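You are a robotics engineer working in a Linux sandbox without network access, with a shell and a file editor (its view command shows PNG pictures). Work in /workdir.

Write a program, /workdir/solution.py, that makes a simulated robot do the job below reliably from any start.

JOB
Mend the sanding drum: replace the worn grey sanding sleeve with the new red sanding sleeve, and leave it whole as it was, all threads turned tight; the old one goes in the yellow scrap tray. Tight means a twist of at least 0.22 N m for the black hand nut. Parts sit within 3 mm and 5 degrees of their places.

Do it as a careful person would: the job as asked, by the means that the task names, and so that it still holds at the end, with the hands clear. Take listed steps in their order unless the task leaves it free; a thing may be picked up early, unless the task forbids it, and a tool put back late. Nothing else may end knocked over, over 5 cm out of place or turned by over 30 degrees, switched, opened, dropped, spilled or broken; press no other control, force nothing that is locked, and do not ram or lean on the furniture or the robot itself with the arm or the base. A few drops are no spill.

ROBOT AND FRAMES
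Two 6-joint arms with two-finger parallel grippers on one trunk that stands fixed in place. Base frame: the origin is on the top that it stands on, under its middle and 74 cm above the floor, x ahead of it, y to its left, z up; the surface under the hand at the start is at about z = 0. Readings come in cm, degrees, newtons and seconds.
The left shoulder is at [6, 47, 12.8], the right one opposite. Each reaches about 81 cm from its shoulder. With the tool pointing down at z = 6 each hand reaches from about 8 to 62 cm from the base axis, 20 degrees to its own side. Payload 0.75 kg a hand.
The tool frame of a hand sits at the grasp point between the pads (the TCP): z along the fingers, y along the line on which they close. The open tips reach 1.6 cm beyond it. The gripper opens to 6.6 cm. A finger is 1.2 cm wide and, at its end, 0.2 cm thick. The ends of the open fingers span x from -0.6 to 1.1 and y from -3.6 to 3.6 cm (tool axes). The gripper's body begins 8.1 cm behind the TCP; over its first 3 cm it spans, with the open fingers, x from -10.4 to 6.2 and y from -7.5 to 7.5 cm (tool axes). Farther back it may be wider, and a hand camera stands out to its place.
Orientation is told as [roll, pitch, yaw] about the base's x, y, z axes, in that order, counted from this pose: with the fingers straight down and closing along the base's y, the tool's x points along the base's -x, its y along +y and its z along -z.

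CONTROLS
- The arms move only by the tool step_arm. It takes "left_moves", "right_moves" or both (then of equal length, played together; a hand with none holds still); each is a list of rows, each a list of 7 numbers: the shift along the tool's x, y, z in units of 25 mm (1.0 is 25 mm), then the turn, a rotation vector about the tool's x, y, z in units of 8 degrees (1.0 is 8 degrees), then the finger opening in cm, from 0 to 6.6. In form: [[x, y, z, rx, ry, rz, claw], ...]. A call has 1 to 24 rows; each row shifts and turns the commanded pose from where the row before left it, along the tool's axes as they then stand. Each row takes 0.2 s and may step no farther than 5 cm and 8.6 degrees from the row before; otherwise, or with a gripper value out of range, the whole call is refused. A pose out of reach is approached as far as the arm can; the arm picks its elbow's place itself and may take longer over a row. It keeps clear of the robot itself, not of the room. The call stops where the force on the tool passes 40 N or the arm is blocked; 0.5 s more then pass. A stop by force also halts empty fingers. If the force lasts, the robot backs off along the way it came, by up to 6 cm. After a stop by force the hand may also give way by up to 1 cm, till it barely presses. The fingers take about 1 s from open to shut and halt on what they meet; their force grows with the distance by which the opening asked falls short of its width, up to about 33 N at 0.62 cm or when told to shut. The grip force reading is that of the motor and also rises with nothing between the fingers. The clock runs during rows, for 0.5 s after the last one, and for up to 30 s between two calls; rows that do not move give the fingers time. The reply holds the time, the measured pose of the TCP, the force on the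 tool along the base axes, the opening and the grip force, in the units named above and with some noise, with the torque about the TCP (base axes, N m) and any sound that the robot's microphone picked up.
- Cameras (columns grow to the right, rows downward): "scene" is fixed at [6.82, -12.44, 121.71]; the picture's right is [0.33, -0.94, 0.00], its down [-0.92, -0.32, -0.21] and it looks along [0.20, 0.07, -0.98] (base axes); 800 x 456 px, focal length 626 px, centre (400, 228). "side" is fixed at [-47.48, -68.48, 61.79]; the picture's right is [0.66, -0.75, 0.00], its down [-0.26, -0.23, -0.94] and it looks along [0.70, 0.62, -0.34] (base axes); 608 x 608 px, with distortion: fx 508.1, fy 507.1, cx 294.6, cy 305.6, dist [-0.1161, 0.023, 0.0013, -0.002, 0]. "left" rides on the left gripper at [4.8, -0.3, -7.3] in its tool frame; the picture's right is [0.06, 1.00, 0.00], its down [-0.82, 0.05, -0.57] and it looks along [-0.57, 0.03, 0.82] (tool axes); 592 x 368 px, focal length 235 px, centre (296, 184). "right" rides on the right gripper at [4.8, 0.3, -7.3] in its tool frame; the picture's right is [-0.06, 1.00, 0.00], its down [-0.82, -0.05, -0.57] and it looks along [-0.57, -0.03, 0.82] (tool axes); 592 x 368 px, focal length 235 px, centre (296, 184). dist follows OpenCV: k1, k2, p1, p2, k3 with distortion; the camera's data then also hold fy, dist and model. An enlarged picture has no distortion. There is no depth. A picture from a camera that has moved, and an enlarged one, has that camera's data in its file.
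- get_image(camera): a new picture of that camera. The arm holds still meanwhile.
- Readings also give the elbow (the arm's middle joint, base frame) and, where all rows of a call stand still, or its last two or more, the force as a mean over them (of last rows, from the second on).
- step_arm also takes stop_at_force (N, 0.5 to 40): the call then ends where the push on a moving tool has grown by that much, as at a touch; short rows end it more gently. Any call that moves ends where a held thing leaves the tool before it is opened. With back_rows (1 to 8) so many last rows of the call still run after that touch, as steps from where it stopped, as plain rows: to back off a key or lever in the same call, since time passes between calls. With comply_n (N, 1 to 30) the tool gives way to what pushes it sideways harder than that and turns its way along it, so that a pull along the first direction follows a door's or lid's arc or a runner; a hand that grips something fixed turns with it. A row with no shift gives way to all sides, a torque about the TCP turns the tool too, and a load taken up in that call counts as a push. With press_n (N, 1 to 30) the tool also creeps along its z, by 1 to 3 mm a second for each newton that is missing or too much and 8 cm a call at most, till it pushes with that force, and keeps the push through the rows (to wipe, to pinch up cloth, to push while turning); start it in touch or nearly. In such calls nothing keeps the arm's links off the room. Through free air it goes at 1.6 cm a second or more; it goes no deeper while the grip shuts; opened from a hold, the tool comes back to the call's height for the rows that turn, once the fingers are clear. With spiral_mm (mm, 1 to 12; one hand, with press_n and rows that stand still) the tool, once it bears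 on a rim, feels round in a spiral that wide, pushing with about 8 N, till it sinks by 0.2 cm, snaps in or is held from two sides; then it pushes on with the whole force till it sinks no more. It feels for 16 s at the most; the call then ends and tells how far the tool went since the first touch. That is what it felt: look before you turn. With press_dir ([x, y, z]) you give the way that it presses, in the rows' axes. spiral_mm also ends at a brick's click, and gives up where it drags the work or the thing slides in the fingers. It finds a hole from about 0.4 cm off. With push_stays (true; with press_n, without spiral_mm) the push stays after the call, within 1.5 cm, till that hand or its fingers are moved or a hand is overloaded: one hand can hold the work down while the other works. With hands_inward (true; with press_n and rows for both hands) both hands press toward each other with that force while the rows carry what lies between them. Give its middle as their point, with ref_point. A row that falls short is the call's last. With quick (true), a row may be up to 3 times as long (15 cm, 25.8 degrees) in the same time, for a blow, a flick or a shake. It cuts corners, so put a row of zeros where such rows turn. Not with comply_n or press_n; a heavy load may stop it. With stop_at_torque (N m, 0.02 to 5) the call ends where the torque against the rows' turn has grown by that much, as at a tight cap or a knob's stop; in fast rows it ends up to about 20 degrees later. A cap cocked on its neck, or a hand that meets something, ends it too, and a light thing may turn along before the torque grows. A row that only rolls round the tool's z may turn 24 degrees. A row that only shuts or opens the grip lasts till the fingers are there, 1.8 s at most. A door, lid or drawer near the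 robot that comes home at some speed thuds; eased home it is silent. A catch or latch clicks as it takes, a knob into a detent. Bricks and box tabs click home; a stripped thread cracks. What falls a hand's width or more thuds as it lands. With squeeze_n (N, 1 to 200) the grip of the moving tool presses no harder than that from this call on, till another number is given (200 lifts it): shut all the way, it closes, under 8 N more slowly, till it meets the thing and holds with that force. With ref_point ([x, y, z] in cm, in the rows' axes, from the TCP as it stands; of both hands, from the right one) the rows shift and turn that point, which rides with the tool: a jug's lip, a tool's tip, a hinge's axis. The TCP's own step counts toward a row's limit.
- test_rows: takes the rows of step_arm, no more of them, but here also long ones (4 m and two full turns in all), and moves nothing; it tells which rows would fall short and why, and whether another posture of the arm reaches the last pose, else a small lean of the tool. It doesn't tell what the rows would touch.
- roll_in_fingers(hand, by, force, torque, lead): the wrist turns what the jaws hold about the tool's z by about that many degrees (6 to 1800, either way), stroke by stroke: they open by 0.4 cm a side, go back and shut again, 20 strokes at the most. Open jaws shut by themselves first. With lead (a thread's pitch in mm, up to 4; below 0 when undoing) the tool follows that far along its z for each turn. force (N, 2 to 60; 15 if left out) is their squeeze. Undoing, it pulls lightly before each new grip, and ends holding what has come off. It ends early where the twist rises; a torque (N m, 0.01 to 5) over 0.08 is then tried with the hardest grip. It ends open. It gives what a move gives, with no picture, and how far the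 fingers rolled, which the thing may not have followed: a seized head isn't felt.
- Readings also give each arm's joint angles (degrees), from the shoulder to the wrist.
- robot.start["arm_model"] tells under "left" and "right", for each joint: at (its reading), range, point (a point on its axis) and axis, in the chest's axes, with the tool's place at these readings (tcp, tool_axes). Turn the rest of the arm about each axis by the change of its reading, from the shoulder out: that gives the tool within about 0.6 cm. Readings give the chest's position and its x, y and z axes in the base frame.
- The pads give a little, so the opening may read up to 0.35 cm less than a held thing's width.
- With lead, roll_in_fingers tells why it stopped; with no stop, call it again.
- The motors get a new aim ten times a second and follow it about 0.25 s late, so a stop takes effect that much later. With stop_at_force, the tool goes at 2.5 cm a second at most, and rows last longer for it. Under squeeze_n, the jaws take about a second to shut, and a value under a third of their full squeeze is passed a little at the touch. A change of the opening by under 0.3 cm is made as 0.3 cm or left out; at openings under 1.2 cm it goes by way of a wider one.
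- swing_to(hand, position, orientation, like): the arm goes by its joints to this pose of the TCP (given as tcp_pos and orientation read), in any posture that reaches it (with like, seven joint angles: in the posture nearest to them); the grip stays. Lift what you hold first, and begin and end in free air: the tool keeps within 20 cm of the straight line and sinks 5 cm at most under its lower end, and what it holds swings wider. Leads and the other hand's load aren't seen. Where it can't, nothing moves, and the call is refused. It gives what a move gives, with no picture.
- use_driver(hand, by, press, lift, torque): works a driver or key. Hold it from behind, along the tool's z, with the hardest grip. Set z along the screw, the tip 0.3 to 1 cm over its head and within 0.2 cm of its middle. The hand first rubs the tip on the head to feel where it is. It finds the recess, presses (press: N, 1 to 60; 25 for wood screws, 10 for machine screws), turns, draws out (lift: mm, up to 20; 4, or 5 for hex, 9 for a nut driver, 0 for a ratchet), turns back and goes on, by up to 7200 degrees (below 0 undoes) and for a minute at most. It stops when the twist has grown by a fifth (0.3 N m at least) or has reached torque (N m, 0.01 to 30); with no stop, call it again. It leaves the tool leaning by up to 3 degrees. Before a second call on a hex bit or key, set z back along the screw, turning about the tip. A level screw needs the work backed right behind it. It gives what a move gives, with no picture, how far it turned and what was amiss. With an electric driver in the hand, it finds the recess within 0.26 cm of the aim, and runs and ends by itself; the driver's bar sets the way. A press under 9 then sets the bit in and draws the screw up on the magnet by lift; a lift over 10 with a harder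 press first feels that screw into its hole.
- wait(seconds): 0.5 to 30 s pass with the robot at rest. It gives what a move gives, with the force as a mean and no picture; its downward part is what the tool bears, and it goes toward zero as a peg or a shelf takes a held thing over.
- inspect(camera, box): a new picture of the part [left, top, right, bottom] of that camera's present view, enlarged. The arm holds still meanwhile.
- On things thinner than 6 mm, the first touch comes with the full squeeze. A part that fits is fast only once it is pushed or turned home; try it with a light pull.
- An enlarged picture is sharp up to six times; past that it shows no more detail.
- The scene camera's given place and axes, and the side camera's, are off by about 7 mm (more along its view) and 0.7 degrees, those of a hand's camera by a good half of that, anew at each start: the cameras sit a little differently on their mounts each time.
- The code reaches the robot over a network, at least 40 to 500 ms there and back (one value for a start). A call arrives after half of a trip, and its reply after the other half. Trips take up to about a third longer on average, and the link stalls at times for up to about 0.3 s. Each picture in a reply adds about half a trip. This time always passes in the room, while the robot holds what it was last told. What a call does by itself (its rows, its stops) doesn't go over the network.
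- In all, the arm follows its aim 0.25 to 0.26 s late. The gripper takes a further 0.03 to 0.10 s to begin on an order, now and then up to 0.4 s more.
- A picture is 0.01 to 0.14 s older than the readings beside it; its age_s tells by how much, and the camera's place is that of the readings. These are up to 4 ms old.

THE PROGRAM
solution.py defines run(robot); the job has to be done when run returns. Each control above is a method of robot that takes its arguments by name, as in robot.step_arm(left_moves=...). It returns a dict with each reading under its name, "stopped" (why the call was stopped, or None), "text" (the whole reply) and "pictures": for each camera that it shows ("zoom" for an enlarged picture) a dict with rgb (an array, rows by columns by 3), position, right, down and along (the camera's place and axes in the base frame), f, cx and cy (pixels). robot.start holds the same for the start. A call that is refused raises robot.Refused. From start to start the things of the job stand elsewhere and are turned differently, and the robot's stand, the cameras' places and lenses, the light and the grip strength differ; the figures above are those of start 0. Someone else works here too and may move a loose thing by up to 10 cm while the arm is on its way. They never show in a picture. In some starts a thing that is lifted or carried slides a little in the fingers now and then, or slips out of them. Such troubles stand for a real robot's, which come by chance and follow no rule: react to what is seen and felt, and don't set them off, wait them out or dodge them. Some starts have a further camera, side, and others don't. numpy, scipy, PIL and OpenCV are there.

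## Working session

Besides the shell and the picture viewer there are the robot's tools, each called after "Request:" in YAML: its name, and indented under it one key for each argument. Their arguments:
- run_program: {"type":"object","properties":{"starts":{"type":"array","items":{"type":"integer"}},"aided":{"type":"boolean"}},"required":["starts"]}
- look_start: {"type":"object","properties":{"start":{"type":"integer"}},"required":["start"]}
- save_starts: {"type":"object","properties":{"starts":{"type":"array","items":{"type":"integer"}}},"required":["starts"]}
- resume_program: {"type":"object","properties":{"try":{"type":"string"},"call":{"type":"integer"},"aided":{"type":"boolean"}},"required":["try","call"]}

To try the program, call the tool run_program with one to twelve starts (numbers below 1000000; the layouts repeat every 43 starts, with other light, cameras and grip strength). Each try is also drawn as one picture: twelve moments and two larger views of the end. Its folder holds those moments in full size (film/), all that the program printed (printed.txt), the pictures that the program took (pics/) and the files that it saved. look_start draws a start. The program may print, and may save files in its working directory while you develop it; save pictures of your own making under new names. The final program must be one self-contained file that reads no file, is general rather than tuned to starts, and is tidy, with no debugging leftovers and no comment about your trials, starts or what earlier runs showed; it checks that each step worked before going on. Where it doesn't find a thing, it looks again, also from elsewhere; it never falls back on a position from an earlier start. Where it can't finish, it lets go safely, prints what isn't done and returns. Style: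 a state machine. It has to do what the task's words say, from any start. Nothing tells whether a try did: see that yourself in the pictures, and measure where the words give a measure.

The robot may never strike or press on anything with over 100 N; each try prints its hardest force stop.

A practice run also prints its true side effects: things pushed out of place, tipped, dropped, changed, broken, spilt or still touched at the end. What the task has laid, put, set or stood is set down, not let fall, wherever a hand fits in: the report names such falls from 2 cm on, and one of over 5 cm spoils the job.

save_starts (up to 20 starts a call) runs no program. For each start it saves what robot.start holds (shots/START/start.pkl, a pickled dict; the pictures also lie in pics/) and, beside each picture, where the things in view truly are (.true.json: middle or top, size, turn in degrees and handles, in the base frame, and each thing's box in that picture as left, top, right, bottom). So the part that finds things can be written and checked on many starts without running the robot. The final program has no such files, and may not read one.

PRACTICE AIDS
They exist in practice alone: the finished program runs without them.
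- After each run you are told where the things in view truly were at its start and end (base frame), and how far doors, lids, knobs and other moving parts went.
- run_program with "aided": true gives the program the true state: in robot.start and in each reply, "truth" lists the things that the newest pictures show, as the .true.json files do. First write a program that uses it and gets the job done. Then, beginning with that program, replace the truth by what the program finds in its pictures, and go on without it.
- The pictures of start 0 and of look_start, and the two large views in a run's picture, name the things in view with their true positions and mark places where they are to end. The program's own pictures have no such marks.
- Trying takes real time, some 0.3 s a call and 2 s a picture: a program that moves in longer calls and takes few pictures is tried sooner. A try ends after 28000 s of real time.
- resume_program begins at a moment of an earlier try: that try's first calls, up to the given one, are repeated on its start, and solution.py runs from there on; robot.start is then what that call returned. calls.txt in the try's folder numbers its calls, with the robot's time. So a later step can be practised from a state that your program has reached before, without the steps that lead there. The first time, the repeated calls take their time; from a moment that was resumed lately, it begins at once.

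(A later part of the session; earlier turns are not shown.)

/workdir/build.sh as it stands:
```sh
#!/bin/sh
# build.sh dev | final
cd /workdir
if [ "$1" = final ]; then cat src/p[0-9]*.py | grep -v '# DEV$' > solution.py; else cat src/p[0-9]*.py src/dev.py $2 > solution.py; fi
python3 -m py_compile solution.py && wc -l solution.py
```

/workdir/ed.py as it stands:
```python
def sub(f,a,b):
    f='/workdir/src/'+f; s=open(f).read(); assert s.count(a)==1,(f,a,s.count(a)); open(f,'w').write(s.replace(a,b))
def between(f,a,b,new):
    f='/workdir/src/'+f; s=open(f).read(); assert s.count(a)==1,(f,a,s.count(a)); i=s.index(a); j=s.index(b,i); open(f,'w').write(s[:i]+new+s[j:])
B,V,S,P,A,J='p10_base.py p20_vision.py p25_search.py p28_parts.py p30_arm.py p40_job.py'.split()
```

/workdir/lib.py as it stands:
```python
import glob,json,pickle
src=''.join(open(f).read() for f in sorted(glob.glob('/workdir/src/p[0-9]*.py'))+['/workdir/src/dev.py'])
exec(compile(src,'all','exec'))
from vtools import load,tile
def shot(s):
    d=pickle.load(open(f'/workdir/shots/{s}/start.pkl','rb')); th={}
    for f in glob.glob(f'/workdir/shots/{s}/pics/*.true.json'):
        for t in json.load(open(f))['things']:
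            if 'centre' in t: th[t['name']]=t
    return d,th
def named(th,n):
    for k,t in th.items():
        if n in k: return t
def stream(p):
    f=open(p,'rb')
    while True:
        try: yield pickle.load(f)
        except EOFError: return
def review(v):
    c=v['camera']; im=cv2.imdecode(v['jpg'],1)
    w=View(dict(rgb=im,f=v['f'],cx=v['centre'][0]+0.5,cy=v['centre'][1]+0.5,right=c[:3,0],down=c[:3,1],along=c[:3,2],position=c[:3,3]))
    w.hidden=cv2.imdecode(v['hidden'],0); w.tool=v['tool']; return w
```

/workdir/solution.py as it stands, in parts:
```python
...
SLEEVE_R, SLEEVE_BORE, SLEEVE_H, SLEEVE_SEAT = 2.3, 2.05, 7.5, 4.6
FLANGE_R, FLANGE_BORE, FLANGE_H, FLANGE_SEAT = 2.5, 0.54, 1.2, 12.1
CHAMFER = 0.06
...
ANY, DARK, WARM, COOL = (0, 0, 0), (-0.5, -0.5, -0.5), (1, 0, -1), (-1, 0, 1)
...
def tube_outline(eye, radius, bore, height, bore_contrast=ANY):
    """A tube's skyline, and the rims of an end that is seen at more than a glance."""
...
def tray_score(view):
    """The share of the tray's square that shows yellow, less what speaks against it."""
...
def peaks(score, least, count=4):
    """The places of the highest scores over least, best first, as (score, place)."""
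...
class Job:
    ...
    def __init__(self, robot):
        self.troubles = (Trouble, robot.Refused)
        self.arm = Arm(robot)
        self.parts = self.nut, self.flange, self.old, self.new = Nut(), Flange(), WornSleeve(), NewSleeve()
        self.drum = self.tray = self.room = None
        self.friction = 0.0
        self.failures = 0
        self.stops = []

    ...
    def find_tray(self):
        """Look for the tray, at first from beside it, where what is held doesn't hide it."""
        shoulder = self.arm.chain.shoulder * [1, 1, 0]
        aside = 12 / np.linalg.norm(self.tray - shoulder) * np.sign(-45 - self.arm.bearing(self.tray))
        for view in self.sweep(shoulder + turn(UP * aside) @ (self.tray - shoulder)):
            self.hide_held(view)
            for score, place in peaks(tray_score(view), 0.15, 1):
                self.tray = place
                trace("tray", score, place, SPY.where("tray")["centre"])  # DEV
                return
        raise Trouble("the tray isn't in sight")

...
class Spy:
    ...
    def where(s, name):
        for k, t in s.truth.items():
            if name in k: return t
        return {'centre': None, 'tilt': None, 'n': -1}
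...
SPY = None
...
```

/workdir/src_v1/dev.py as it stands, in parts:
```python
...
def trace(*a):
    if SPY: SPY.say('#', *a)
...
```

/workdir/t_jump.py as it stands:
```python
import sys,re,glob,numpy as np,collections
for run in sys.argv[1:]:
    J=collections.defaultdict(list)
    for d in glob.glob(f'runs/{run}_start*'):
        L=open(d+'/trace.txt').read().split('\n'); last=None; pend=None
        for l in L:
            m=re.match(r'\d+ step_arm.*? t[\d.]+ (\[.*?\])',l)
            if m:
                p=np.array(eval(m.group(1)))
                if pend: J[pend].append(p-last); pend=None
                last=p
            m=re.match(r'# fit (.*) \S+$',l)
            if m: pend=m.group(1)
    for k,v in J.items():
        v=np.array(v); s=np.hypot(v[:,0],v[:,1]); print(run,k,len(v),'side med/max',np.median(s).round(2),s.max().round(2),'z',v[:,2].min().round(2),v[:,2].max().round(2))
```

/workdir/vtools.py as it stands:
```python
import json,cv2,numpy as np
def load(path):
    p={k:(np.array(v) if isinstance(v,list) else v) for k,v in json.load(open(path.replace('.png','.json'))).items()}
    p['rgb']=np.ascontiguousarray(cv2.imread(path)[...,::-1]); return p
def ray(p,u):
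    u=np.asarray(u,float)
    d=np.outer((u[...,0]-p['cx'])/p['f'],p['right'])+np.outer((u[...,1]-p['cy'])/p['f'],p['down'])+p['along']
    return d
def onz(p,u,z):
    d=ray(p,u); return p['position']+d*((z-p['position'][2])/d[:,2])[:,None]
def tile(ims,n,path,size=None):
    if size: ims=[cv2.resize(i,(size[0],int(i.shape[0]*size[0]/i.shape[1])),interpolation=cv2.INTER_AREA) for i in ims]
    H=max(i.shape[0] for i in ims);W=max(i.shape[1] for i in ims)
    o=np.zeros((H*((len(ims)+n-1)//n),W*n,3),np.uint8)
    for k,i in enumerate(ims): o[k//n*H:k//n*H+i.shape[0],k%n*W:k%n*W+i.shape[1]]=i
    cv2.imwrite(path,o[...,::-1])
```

```bash
cd /workdir && python3 stats.py 031 | cut -c1-330; python3 t_jump.py 031; for s in 031_start156 030_start153 031_start155 031_start166 030_start150; do grep -A3 "^# twists" runs/$s/trace.txt | head -1 | cut -c1-250; grep "^# stroke" runs/$s/trace.txt | tail -2 | cut -c1-200; done
```

```text
155 TROUBLE fit_new_sleeve the new sleeve isn't as it was
156 
157 slide worn sleeve -0.87 2deg; TROUBLE fit_flange the flange isn't as it was
158 TROUBLE fit_nut the nut isn't as it was
159 
160 slide flange -0.67 3deg; slide flange -0.66 -0deg; TROUBLE fit_nut the nut isn't as it was
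161 slide flange -0.75 -1deg
162 
163 slide flange -0.9 5deg; slide flange -0.29 4deg
164 
165 TROUBLE fit_new_sleeve the new sleeve isn't as it was
166 !120 'stopped in row 3 (left hand): the held thing left the tool; the commanded pose is now the measured one']; TROUBLE park_flange the arm stopped: stopped in row 3 (left hand): the held thing left the tool; the commanded; LOST flange [30.31 14.02 15.91]
('held', 'flange') 72 q low [(0.64, '160'), (0.67, '160'), (0.69, '161'), (0.72, '155'), (0.73, '158')] med 0.85 maxerr [0.95 1.05 0.24] 158 tilt 3.0
('held', 'new sleeve') 48 q low [(0.77, '163'), (0.8, '162'), (0.83, '155'), (0.86, '155'), (0.86, '158')] med 0.89 maxerr [0.83 1.07 0.17] 158 tilt 1.0
('held', 'nut') 72 q low [(0.84, '156'), (0.86, '156'), (0.86, '156'), (0.87, '156'), (0.89, '160')] med 1.0 maxerr [0.82 1.06 0.17] 158 tilt 1.0
('held', 'worn sleeve') 24 q low [(0.81, '156'), (0.81, '157'), (0.81, '160'), (0.83, '158'), (0.85, '159')] med 0.91 maxerr [0.73 1.06 0.08] 158 tilt 1.0
('on', 'flange') 25 q low [(0.72, '160'), (0.74, '156'), (0.76, '162'), (0.76, '166'), (0.77, '158')] med 0.81 maxerr [0.76 1.04 0.2 ] 158 tilt 0.0
('on', 'new sleeve') 12 q low [(0.87, '155'), (0.87, '163'), (0.88, '160'), (0.88, '166'), (0.89, '157')] med 0.9 maxerr [0.77 1.02 0.21] 158 tilt 0.0
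('on', 'nut') 48 q low [(0.79, '156'), (0.79, '156'), (0.82, '163'), (0.86, '156'), (0.93, '156')] med 0.98 maxerr [0.71 1.09 0.15] 158 tilt 0.0
('on', 'worn sleeve') 12 q low [(0.87, '158'), (0.87, '159'), (0.87, '160'), (0.87, '161'), (0.87, '164')] med 0.89 maxerr [0.72 1.05 0.13] 158 tilt 0.0
('sight', 'flange') 15 q low [(0.1, '157'), (0.69, '155'), (0.72, '159'), (0.72, '160'), (0.79, '162')] med 0.87 maxerr [0.95 0.7  0.14] 163 tilt 0.0
('sight', 'new sleeve') 65 q low [(0.0, '155'), (0.0, '165'), (0.01, '156'), (0.01, '156'), (0.01, '156')] med 0.84 maxerr [0.8  1.05 0.18] 158 tilt 0.0
('sight', 'nut') 18 q low [(0.01, '160'), (0.03, '158'), (0.75, '158'), (0.77, '158'), (0.82, '162')] med 0.86 maxerr [0.85 1.12 0.1 ] 158 tilt 0.0
031 new sleeve 12 side med/max 0.06 0.19 z -0.07 0.07
031 flange 12 side med/max 0.04 0.08 z 0.0 0.16
031 nut 12 side med/max 0.03 0.12 z -0.1 0.24
# twists 0.07 [0.04 0.06 0.05 0.06 0.1  0.2  0.52] 2.1209928197787633
# stroke None -160.12003453245603 [0.47, 0.07, 0.08]
# stroke stopped in row 21 (left hand): the torque grew by the amount asked; the commanded pose is now the measured one -123.55070834162859 [-0.11, 0.09, -0.12]
# twists 0.065 [0.13 0.27 0.28 0.24 0.21 0.2  0.21 0.25 0.23 0.23 0.23 0.32 0.64] -15.022139848679277
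# stroke None -159.2869112781923 [0.52, -0.02, 0.21]
# stroke stopped in row 2 (left hand): the torque grew by the amount asked; the commanded pose is now the measured one 156.55043345135212 [0.03, 0.35, -0.19]
# twists 0.05 [0.32 0.72] 19.55184073842488
# stroke None -159.30239368111262 [0.48, 0.03, 0.07]
# stroke stopped in row 20 (left hand): the torque grew by the amount asked; the commanded pose is now the measured one -119.53626296940674 [0.08, 0.14, -0.5]
# twists 0.06 [0.2  0.36 0.44] 15.461414429134335
# stroke None -159.46899128319254 [-0.09, 0.33, 0.05]
# stroke stopped in row 20 (left hand): the torque grew by the amount asked; the commanded pose is now the measured one -113.12326476164023 [-0.19, -0.06, -0.43]
# twists 0.05 [0.19 0.4  0.47] 14.717753864360414
# stroke None -159.8638793063169 [0.22, -0.14, 0.08]
# stroke stopped in row 20 (left hand): the torque grew by the amount asked; the commanded pose is now the measured one -106.3818618932103 [0.0, 0.12, -0.18]
```

```bash
cd /workdir && cat > t_ang.py <<'E'
from lib import *
import sys,re
rows=[]
for d in sorted(sum([glob.glob(f'runs/{r}_start*') for r in sys.argv[1:]],[])):
    L=open(d+'/trace.txt').read().split('\n')
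    tw=[l for l in L if l.startswith('# twists')]
    if not tw: continue
    last=None; before=None
    for v in stream(d+'/views.pkl'):
        if v['tag'].startswith('on drum') and v['part']=='nut': before,last=last,v
    t=named(last['truth'],'nut'); b=named(before['truth'],'nut')
    key=[k for k in t if 'turn' in k or 'yaw' in k][0]
    st=[l for l in L if l.startswith('# stroke')]
    rows.append((t[key],d[5:],b[key],b['centre'][2],len(st),st[-1].split(' [')[0].split()[-1][:6],tw[-1][9:].split(']')[0]))
for r in sorted(rows): print(*r)
print(t)
E
python3 t_ang.py 028 029 030 031
```

```text
86.0 029_start147 -174.0 15.7 7 -154.9 0.08 [0.08 0.19 0.21 0.24 0.27 0.29 0.32 0.34 0.38 0.41 0.45
87.0 030_start153 -161.0 15.7 8 156.55 0.065 [0.13 0.27 0.28 0.24 0.21 0.2  0.21 0.25 0.23 0.23 0.23 0.32 0.64
91.0 031_start156 146.0 15.7 7 -123.5 0.07 [0.04 0.06 0.05 0.06 0.1  0.2  0.52
134.0 028_start138 -174.0 15.7 7 -134.7 0.07 [0.29 0.59
134.0 030_start152 -178.0 15.7 7 -132.4 0.08 [0.26 0.49
136.0 029_start144 -177.0 15.7 7 -122.7 0.07 [0.05 0.1  0.24 0.47
136.0 031_start165 -180.0 15.7 7 -123.9 0.06 [0.2  0.44
137.0 031_start159 -177.0 15.7 7 -125.7 0.06 [0.2  0.4  0.47
138.0 028_start129 -170.0 15.7 7 -136.7 0.05 [0.32 0.66
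139.0 030_start154 -175.0 15.7 7 -127.2 0.07 [0.21 0.46
140.0 031_start162 -175.0 15.7 7 -125.6 0.06 [0.19 0.43
140.0 031_start164 -172.0 15.7 7 -126.1 0.07 [0.08 0.27 0.35 0.36 0.45
141.0 031_start161 -174.0 15.7 7 -125.0 0.06 [0.21 0.48
142.0 029_start145 -173.0 15.7 7 -122.6 0.06 [0.03 0.21 0.31 0.3  0.43
142.0 031_start157 -178.0 15.7 7 -125.6 0.05 [0.34 0.74
145.0 029_start151 -176.0 15.7 7 -118.7 0.05 [0.32 0.69
145.0 031_start155 -176.0 15.7 7 -119.5 0.05 [0.32 0.72
146.0 029_start139 -176.0 15.7 7 -109.8 0.07 [0.   0.04 0.09 0.13 0.22 0.35 0.44
146.0 029_start142 -172.0 15.7 7 -112.2 0.1 [0.21 0.5 
147.0 028_start133 179.0 15.7 7 -115.4 0.05 [0.27 0.54
148.0 029_start146 -171.0 15.7 7 -130.2 0.07 [0.11 0.36 0.54
148.0 029_start149 -178.0 15.7 7 -111.5 0.05 [0.18 0.33 0.4  0.46
148.0 031_start158 -176.0 15.7 7 -118.5 0.06 [0.28 0.61
150.0 031_start160 -165.0 15.7 7 -118.4 0.04 [0.17 0.36 0.42 0.5 
152.0 028_start131 -174.0 15.7 7 -109.6 0.05 [0.12 0.29 0.42 0.57
153.0 028_start137 -175.0 15.7 7 -111.9 0.06 [0.2  0.43
153.0 031_start163 -174.0 15.7 7 -111.0 0.08 [0.27 0.54
154.0 028_start134 -175.0 15.7 7 -106.8 0.07 [0.14 0.3  0.35 0.42 0.44
154.0 028_start135 -172.0 15.7 7 -122.0 0.06 [0.23 0.48
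154.0 029_start141 -172.0 15.7 7 -108.2 0.08 [0.04 0.1  0.09 0.3  0.57
155.0 028_start130 -173.0 15.7 7 -111.6 0.06 [0.25 0.46
155.0 029_start143 -172.0 15.7 7 -121.1 0.08 [0.21 0.49
156.0 028_start136 -172.0 15.7 7 -108.8 0.08 [0.04 0.07 0.26 0.47
157.0 028_start140 -172.0 15.7 7 -108.8 0.06 [0.18 0.38 0.45
158.0 029_start148 -172.0 15.7 7 -105.7 0.07 [0.17 0.4  0.47
158.0 031_start166 -170.0 15.7 7 -113.1 0.06 [0.2  0.36 0.44
160.0 028_start132 -171.0 15.7 7 -108.6 0.07 [0.2  0.44
166.0 030_start150 -165.0 15.7 7 -106.3 0.05 [0.19 0.4  0.47
{'name': 'black hand nut', 'centre': [30.8, 14.7, 14.9], 'size': [4.0, 4.0, 3.3], 'yaw': 158.0, 'tilt': 0, 'foot_top_z': [13.3, 16.6], 'n': 444}
```

```bash
cd /workdir && sed -n 140,320p src/p20_vision.py && cat src/p25_search.py
```

```text
        at = np.arange(0, along[-1], 0.2)
        index = np.searchsorted(along, at, "right") - 1
        points = hull[index] + unit(steps[index]) * (at - along[index])[:, None]
        free = [cv2.pointPolygonTest(flat(other), p.tolist(), False) < 0 for p in flat(points)]
        rows.append(edge_rows(points, points + 0.01 * unit(steps[index]), DARK)[free])
    return np.concatenate(rows)


def facing(eye, ring):
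    return np.sum(ring[:, 0, :2] * (eye[:2] - ring[:, 0, :2]), 1) > 0


def tube_outline(eye, radius, bore, height, bore_contrast=ANY):
    """A tube's skyline, and the rims of an end that is seen at more than a glance."""
    rows = [flanks(eye, radius, 0.0, height, ANY, 7 + int(0.7 * height))]
    for z, beyond in ((0.0, -eye[2]), (height, eye[2] - height)):
        ring = rim(radius, z, ANY)
        if beyond > 0.1 * np.linalg.norm(eye):
            rows += [ring, rim(bore, z, bore_contrast, int(9 + 13 * bore))]
        else:
            rows.append(ring[facing(eye, ring) ^ (beyond > 0)])
    return np.concatenate(rows)


def flange_outline(eye):
    lower = rim(FLANGE_R, CHAMFER, ANY)
    return np.r_[rim(FLANGE_R - CHAMFER, FLANGE_H, ANY), rim(FLANGE_BORE, FLANGE_H, ANY, 16),
                 lower[facing(eye, lower)]]


sleeve_outline = partial(tube_outline, radius=SLEEVE_R, bore=SLEEVE_BORE, height=SLEEVE_H, bore_contrast=DARK)
fallen_flange_outline = partial(tube_outline, radius=FLANGE_R - CHAMFER / 2, bore=FLANGE_BORE, height=FLANGE_H)


def base_outline(eye):
    """The screws and the far edges of the wooden base, and the rim of the drum's lower plate."""
    signs = [(1, -1), (1, 1), (-1, 1), (-1, -1)]
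    rows = [rim(SCREW_R, BASE_TOP, COOL, 12, np.multiply(s, SCREW_AT)) for s in signs]
    corners = [np.r_[np.multiply(s, BASE_HALF), BASE_TOP - 0.1] for s in signs]
    for a, b in zip(corners, corners[1:] + corners[:1]):
        if np.cross(b - a, eye - a)[2] > 0:
            rows.append(segment(a, b, WARM, 12))
    rows = in_sight(eye, np.concatenate(rows), discs(FLANGE_R, 4.0, SLEEVE_SEAT), 0.15)
    return np.r_[rows, rim(FLANGE_R + 0.01, SLEEVE_SEAT, ANY)]


def drum_outline(eye, phase=0.0):
    """The whole drum, with its nut turned to this phase."""
    rows = in_sight(eye, base_outline(eye), discs(SLEEVE_R, SLEEVE_SEAT, FLANGE_SEAT), 0.05)
    low, high = FLANGE_SEAT + 0.05, NUT_SEAT - 0.05
    flange, rims = discs(FLANGE_R, low, high), np.r_[rim(FLANGE_R, low, ANY), rim(FLANGE_R, high, ANY)]
    rows = np.r_[in_sight(eye, rows, flange), in_sight(eye, rims, flange, -0.005, True)]
    return np.r_[in_sight(eye, rows, nut_solid(NUT_SEAT, phase)), nut_outline(eye, NUT_SEAT, phase)]


def finger_outline(width):
    """The edges of the finger tips that the hand's camera sees, in the tool's frame."""
    rows = []
    for side in (-1, 1):
        for ends in ([(1.33, 1.15, -0.6), (0.89, 0.17, TIP)], [(0.89, -0.01, TIP), (-0.1, -0.01, TIP)],
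                     [(-0.1, -0.01, TIP), (-1.19, 0.29, -1.4)]):
            a, b = (np.add(ends, [0, width / 2, 0]) * [1, side, 1])[::side]
            rows.append(segment(a, b, DARK))
    return np.concatenate(rows)


def finger_corners(width, side):
    corners = np.array([(0.9, 0, TIP), (-0.1, 0, TIP), (0.9, 0.2, TIP), (2.2, 3.2, -5.0),
                        (2.2, 0.6, -5.0), (-2.7, 0.7, -5.5), (-2.7, 3.5, -5.5)])
    return (corners + [0, width / 2, 0]) * [1, side, 1]


def lay_over(view, seen, outline):
    """The outline's usable rows, with pixels and outward normals; seen is its pose in the camera."""
    rows = outline(inverse(seen)[:3, 3])
    ends = view.pixels(carry(seen, rows[:, :2]))
    along = unit(ends[:, 1] - ends[:, 0] + 1e-12)
    return rows, ends[:, 0], np.c_[-along[:, 1], along[:, 0]]


def edge_strength(change, contrast):
    """How well colour changes (rows, places, 3) agree with each row's contrast."""
    return np.where(contrast.any(1)[:, None], np.einsum("nsk,nk->ns", change, contrast),
                    0.6 * np.linalg.norm(change, axis=2))


def find_edges(view, pixels, normals, contrast, reach):
    """For each pixel the best edge within reach along its normal, and whether there is one."""
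    steps = np.arange(-reach - 3, reach + 4.0)
    lines = pixels[:, None] + steps[:, None] * normals[:, None]
    across = np.c_[-normals[:, 1], normals[:, 0]][:, None]
    colours = sum(view.sample(lines + k * across) for k in (-1.5, 0, 1.5)) / 3
    strength = edge_strength(-gaussian_filter1d(colours, 1.0, axis=1, order=1), contrast)
    best = np.argmax((strength * np.exp(-0.6 * (steps / reach) ** 2))[:, 3:-3], 1) + 3
    a, b, c = [strength[np.arange(len(pixels)), best + k] for k in (-1, 0, 1)]
    offset = steps[best] + np.clip(0.5 * (a - c) / np.minimum(a - 2 * b + c, -1e-6), -1, 1)
    edges = pixels + offset[:, None] * normals
    return edges, (b > 0.012) & (b >= a) & (b >= c) & view.usable(edges)


def slide_to_match(view, T, outline, reach):
    """Move a pose across the picture, by up to reach pixels, to where its outline fits best."""
    seen = inverse(view.camera) @ T
    rows, pixels, normals = lay_over(view, seen, outline)
    scale = 0.25 if reach > 40 else 0.5
    small = cv2.resize(view.image, None, fx=scale, fy=scale, interpolation=cv2.INTER_AREA)
    small = cv2.GaussianBlur(small, (0, 0), 1.0)
    shown = 1 - cv2.resize(view.hidden, small.shape[1::-1], interpolation=cv2.INTER_NEAREST)
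    n = int(reach * scale)
    slopes = [np.pad(cv2.Sobel(small, -1, *d) / 8 * shown[..., None], ((2 * n,) * 2,) * 2 + ((0, 0),))
              for d in ((1, 0), (0, 1))]
    score = np.zeros((2 * n + 1) ** 2)
    for (x, y), normal, row in zip(np.round(pixels * scale).astype(int) + n, normals, rows):
        patches = [s[y:y + 2 * n + 1, x:x + 2 * n + 1] for s in slopes]
        if min(x, y) >= 0 and patches[0].size == 3 * score.size:
            change = -(patches[0] * normal[0] + patches[1] * normal[1]).reshape(1, -1, 3)
            score += np.clip(edge_strength(change, row[2:])[0], -0.05, 0.05)
    move = (np.array(np.unravel_index(np.argmax(score), (2 * n + 1,) * 2))[::-1] - n) / scale
    a, b = [unit(np.r_[(pixels.mean(0) + d - view.centre) / view.f, 1]) for d in (0, move)]
    return view.camera @ pose(rotation=turn(np.cross(a, b))) @ seen


def fit_outline(view, T, outline, slack, reaches):
    """Refine a pose on the picture's edges; slack is how far it may be off (cm, cm, cm, deg, ...).

    Returns the pose and the share of the outline that lies on edges.
    """
    stiffness = np.diag((np.asarray(slack, float) * np.r_[1, 1, 1, [np.pi / 180] * 3]) ** -2)
    first = seen = inverse(view.camera) @ T
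    share = 0.0
    for reach in reaches:
        rows, pixels, normals = lay_over(view, seen, outline)
        usable = view.usable(pixels)
        if usable.sum() < 12:
            return T, 0.0
        rows, pixels, normals = rows[usable], pixels[usable], normals[usable]
        edges, found = find_edges(view, pixels, normals, rows[:, 2], reach)
        points, edges, normals = rows[found, 0], edges[found], normals[found]
        for _ in range(3):
            inside = carry(seen, points)
            miss = np.sum((view.pixels(inside) - edges) * normals, 1)
            slope = np.c_[normals, -np.sum(normals * inside[:, :2], 1) / inside[:, 2]]
            slope = (slope * view.f / inside[:, 2:]) @ seen[:3, :3]
            J = np.c_[slope, np.cross(points, slope)]
            weight = 1 / (1 + (5 * miss / reach) ** 2) / (0.7 * reach) ** 2
            pull = J.T @ (weight * miss) + stiffness @ twist_of(inverse(first) @ seen)
            seen = seen @ twist(-np.linalg.solve(J.T @ (J * weight[:, None]) + stiffness, pull))
        share = np.sum(np.abs(miss) < 1.3) / len(rows)
    return view.camera @ seen, share


def fit_drum(view, T):
    """The whole drum's pose near T, and the share of its outline that lies on edges."""
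    for reach in (60, 30):
        T = slide_to_match(view, T, drum_outline, reach)
    fits = [fit_outline(view, T, partial(drum_outline, phase=phase), [1, 1, 1, 4, 4, 4], REACHES[first:])
            for phase in NUT_PHASES for first in (0, 3)]
    return max(fits, key=lambda fit: fit[1])


def fit_fingers(view, width):
    """The tool's pose by its finger tips, and the share of their outline that lies on edges."""
    def outline(eye):
        return finger_outline(width)
    fits = []
    for depth in np.linspace(-2, 2, 9):
        T = slide_to_match(view, shifted(view.tool, depth * view.camera[:3, 2]), outline, 90)
        T = pose(T[:3, 3], view.tool[:3, :3])
        for reaches in REACHES, REACHES[3:]:
            T, share = fit_outline(view, T, outline, [1, 1, 1, 0.3, 0.3, 0.3], reaches)
        fits.append((T, share))
    return max(fits, key=lambda fit: fit[1])


# ---------------------------------------------------------------- finding things on the bench

CELL = 0.2
GRID = np.stack(np.meshgrid(np.arange(0, 62, CELL), np.arange(-22, 56, CELL), indexing="ij"), -1)

# Colours as log(red / green), log(green / blue) and log(brightness), with their spreads.
COLOURS = {"wood": ((0.30, 0.33, -0.5), (0.11, 0.15, 0.5)),
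           "yellow": ((0.25, 1.00, -0.6), (0.16, 0.58, 1.4)),
           "red": ((1.00, 0.30, -1.2), (0.45, 0.45, 1.0)),
           "card": ((0.40, 0.45, -1.1), (0.30, 0.35, 0.9)),
           "grey": ((0.09, 0.10, -0.7), (0.13, 0.17, 0.7)),
           "metal": ((0.00, 0.00, 0.0), (0.13, 0.16, 1.1)),
           "black": ((0.00, -0.03, -1.9), (0.30, 0.35, 1.05)),
           "bench": ((0.00, 0.00, -0.1), (0.10, 0.12, 0.45))}


def likeness(colours, name):
    """From 0 to 1, how much scaled colours look like the named one."""
    logs = np.log(np.maximum(colours, 0) + 0.02)
    traits = np.stack([logs[..., 0] - logs[..., 1], np.minimum(logs[..., 1] - logs[..., 2], 1.2),
                       np.log(np.maximum(colours.mean(-1), 0) + 0.02)], -1)
    middle, spread = COLOURS[name]
    return (1 / (1 + np.sum(((traits - middle) / spread) ** 2, -1) ** 3)).astype(np.float32)


def from_above(view, z):
    """The picture's colours on the grid laid at the height z, and which cells it shows."""
    inside = carry(inverse(view.camera), np.dstack([GRID, np.full(GRID.shape[:2], z)]))
    pixels = np.clip(view.pixels(inside), -10, 5000)
    blur = 0.35 * CELL * view.f / max(view.camera[2, 3] - z, 5)
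    return view.sample(pixels, blur), (view.usable(pixels) & (inside[..., 2] > 1)).astype(np.float32)


def ring_mean(layer, shown, inner, outer, corners=None):
    """Round every cell, the layer's mean in a ring; a square one if its yaw is given as corners.
    What is not shown counts for little, as zero."""
    n = int(1.5 * outer / CELL)
    x, y = np.mgrid[-n:n + 1, -n:n + 1] * CELL
    if corners is None:
        size = np.hypot(x, y)
    else:
        c, s = np.cos(corners), np.sin(corners)
        size = np.maximum(np.abs(c * x + s * y), np.abs(c * y - s * x))
    kernel = ((size >= inner) & (size < outer)).astype(np.float32)
    total, weight = [cv2.filter2D(a, -1, kernel / kernel.sum(), borderType=cv2.BORDER_CONSTANT)
                     for a in (layer * shown, shown)]
    return total / (0.25 + 0.75 * weight)


def blob_score(view, z, names, radius, clear):
    """High where a patch of these colours ends within the radius clear."""
    colours, shown = from_above(view, z)
    layer = np.max([likeness(colours, name) for name in names], 0)
    return ring_mean(layer, shown, 0, radius) - ring_mean(layer, shown, clear, clear + 1.2)


def drum_score(view):
    colours, shown = from_above(view, BASE_TOP)
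    wood = likeness(colours, "wood")
    base = ring_mean(wood, shown, 3.0, 4.4, 0) - ring_mean(wood, shown, 5.4, 6.6, 0)
    return np.sqrt(np.maximum(base, 0) * np.maximum(blob_score(view, 16, ["black"], 1.5, 3), 0))


def tray_score(view):
    """The share of the tray's square that shows yellow, less what speaks against it."""
    colours, shown = from_above(view, TRAY_RIM - 0.5)
    yellow = likeness(colours, "yellow") * shown
    other = np.maximum(0, shown - yellow - likeness(colours, "black"))
    everywhere = np.ones_like(shown)
    return np.max([ring_mean(yellow - other, everywhere, 0, TRAY_HALF, yaw)
                   - ring_mean(yellow, everywhere, TRAY_HALF + 0.3, TRAY_HALF + 2, yaw)
                   for yaw in np.radians(np.arange(0, 90, 10))], 0)


def tray_filled(view, tray):
    """Whether something as big as a sleeve covers the floor of the tray."""
    colours, shown = from_above(view, TRAY_RIM - 0.5)
    floor = (np.linalg.norm(GRID - tray[:2], axis=-1) < TRAY_HALF - 1) * shown
    return np.sum(floor * (likeness(colours, "yellow") < 0.3)) * CELL ** 2 > 12


def flange_score(view):
    """High where faint edges run all round a colourless disc of the flange's size."""
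    colours, shown = from_above(view, FLANGE_H)
    logs = cv2.GaussianBlur(np.log(colours + 0.05), (0, 0), 0.8)
    dx, dy = cv2.Sobel(logs, -1, 0, 1) / 8, cv2.Sobel(logs, -1, 1, 0) / 8
    size = np.sum(dx * dx + dy * dy, -1) + 0.012 ** 2
    shown = cv2.erode(shown, np.ones((5, 5)))
    n = int(FLANGE_R / CELL) + 3
    x, y = np.mgrid[-n:n + 1, -n:n + 1] * CELL
    ring = np.exp(-((np.hypot(x, y) - FLANGE_R) / 0.15) ** 2)
    twice = 2 * np.arctan2(y, x)
    score = sum(cv2.filter2D(np.sum(part, -1) / size * shown, -1, ring * wave(twice) / ring.sum())
                for part, wave in ((dx * dx - dy * dy, np.cos), (2 * dx * dy, np.sin)))
    return score * ring_mean(likeness(colours, "metal"), shown, 0.8, 2.0)


def room_on_bench(view):
    """For every cell, how far it is from anything that isn't bare bench."""
    colours, shown = from_above(view, 0.0)
    bare = ((likeness(colours, "bench") > 0.3) * shown).astype(np.uint8)
    bare = np.pad(cv2.medianBlur(bare, 7)[1:-1, 1:-1], 1)
    return cv2.distanceTransform(bare, cv2.DIST_L2, 5) * CELL


def peaks(score, least, count=4):
    """The places of the highest scores over least, best first, as (score, place)."""
    score, found = score.copy(), []
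    while len(found) < count and score.max() > least:
        best = np.unravel_index(np.argmax(score), score.shape)
        found.append((score[best], np.r_[GRID[best], 0]))
        score[np.linalg.norm(GRID - GRID[best], axis=-1) < 4] = -np.inf
    return found
```

```bash
cd /workdir && ./build.sh final && awk 'length>110{print FNR": "length}' solution.py; grep -n "DEV\|trace\|SPY\|compare(\|truth\|open(" solution.py; python3 - <<'E'
import ast,re,collections
src=open('/workdir/solution.py').read(); tree=ast.parse(src)
names=collections.Counter(re.findall(r'[A-Za-z_]\w*',src))
defs=set()
for n in ast.walk(tree):
    if isinstance(n,(ast.FunctionDef,ast.ClassDef)): defs.add(n.name)
    if isinstance(n,ast.Name) and isinstance(n.ctx,ast.Store): defs.add(n.id)
    if isinstance(n,ast.Attribute) and isinstance(n.ctx,ast.Store): defs.add(n.attr)
    if isinstance(n,ast.alias): defs.add(n.asname or n.name)
print('used once:',[d for d in defs if names[d]<2])
for f in ast.walk(tree):
    if isinstance(f,ast.FunctionDef):
        st={n.id for n in ast.walk(f) if isinstance(n,ast.Name) and isinstance(n.ctx,ast.Store)}|{a.arg for a in f.args.args}
        ld={n.id for n in ast.walk(f) if isinstance(n,ast.Name) and isinstance(n.ctx,ast.Load)}
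        u=st-ld-{'_','self'}
        if u: print(f.name,u)
E
```

```text
1550 solution.py
271: 111
used once: []
outline {'eye'}
spots {'eye'}
starts {'view'}
find_tray {'score'}
```

```bash
cd /workdir && python3 - <<'E'
from ed import *
sub(V,'''sleeve_outline = partial(tube_outline, radius=SLEEVE_R, bore=SLEEVE_BORE, height=SLEEVE_H, bore_contrast=DARK)
fallen_flange_outline = partial(tube_outline, radius=FLANGE_R - CHAMFER / 2, bore=FLANGE_BORE, height=FLANGE_H)
''','''def fallen_flange_outline(eye):
    return tube_outline(eye, FLANGE_R - CHAMFER / 2, FLANGE_BORE, FLANGE_H, ANY)


def sleeve_outline(eye):
    return tube_outline(eye, SLEEVE_R, SLEEVE_BORE, SLEEVE_H, DARK)
''')
sub(V,'def tube_outline(eye, radius, bore, height, bore_contrast=ANY):','def tube_outline(eye, radius, bore, height, bore_contrast):')
sub(J,'''            for score, place in peaks(tray_score(view), 0.15, 1):
                self.tray = place
                trace("tray", score, place, SPY.where("tray")["centre"])  # DEV
                return
''','''            found = peaks(tray_score(view), 0.15, 1)
            if found:
                self.tray = found[0][1]
                trace("tray", *found[0], SPY.where("tray")["centre"])  # DEV
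                return
''')
sub(J,'self.troubles = (Trouble, robot.Refused)','self.troubles = (Trouble, robot.Refused, np.linalg.LinAlgError, cv2.error)')
E
./build.sh final && awk 'length>110{print FNR": "length}' solution.py; cp solution.py final_v2.py
```

```text
1555 solution.py
```

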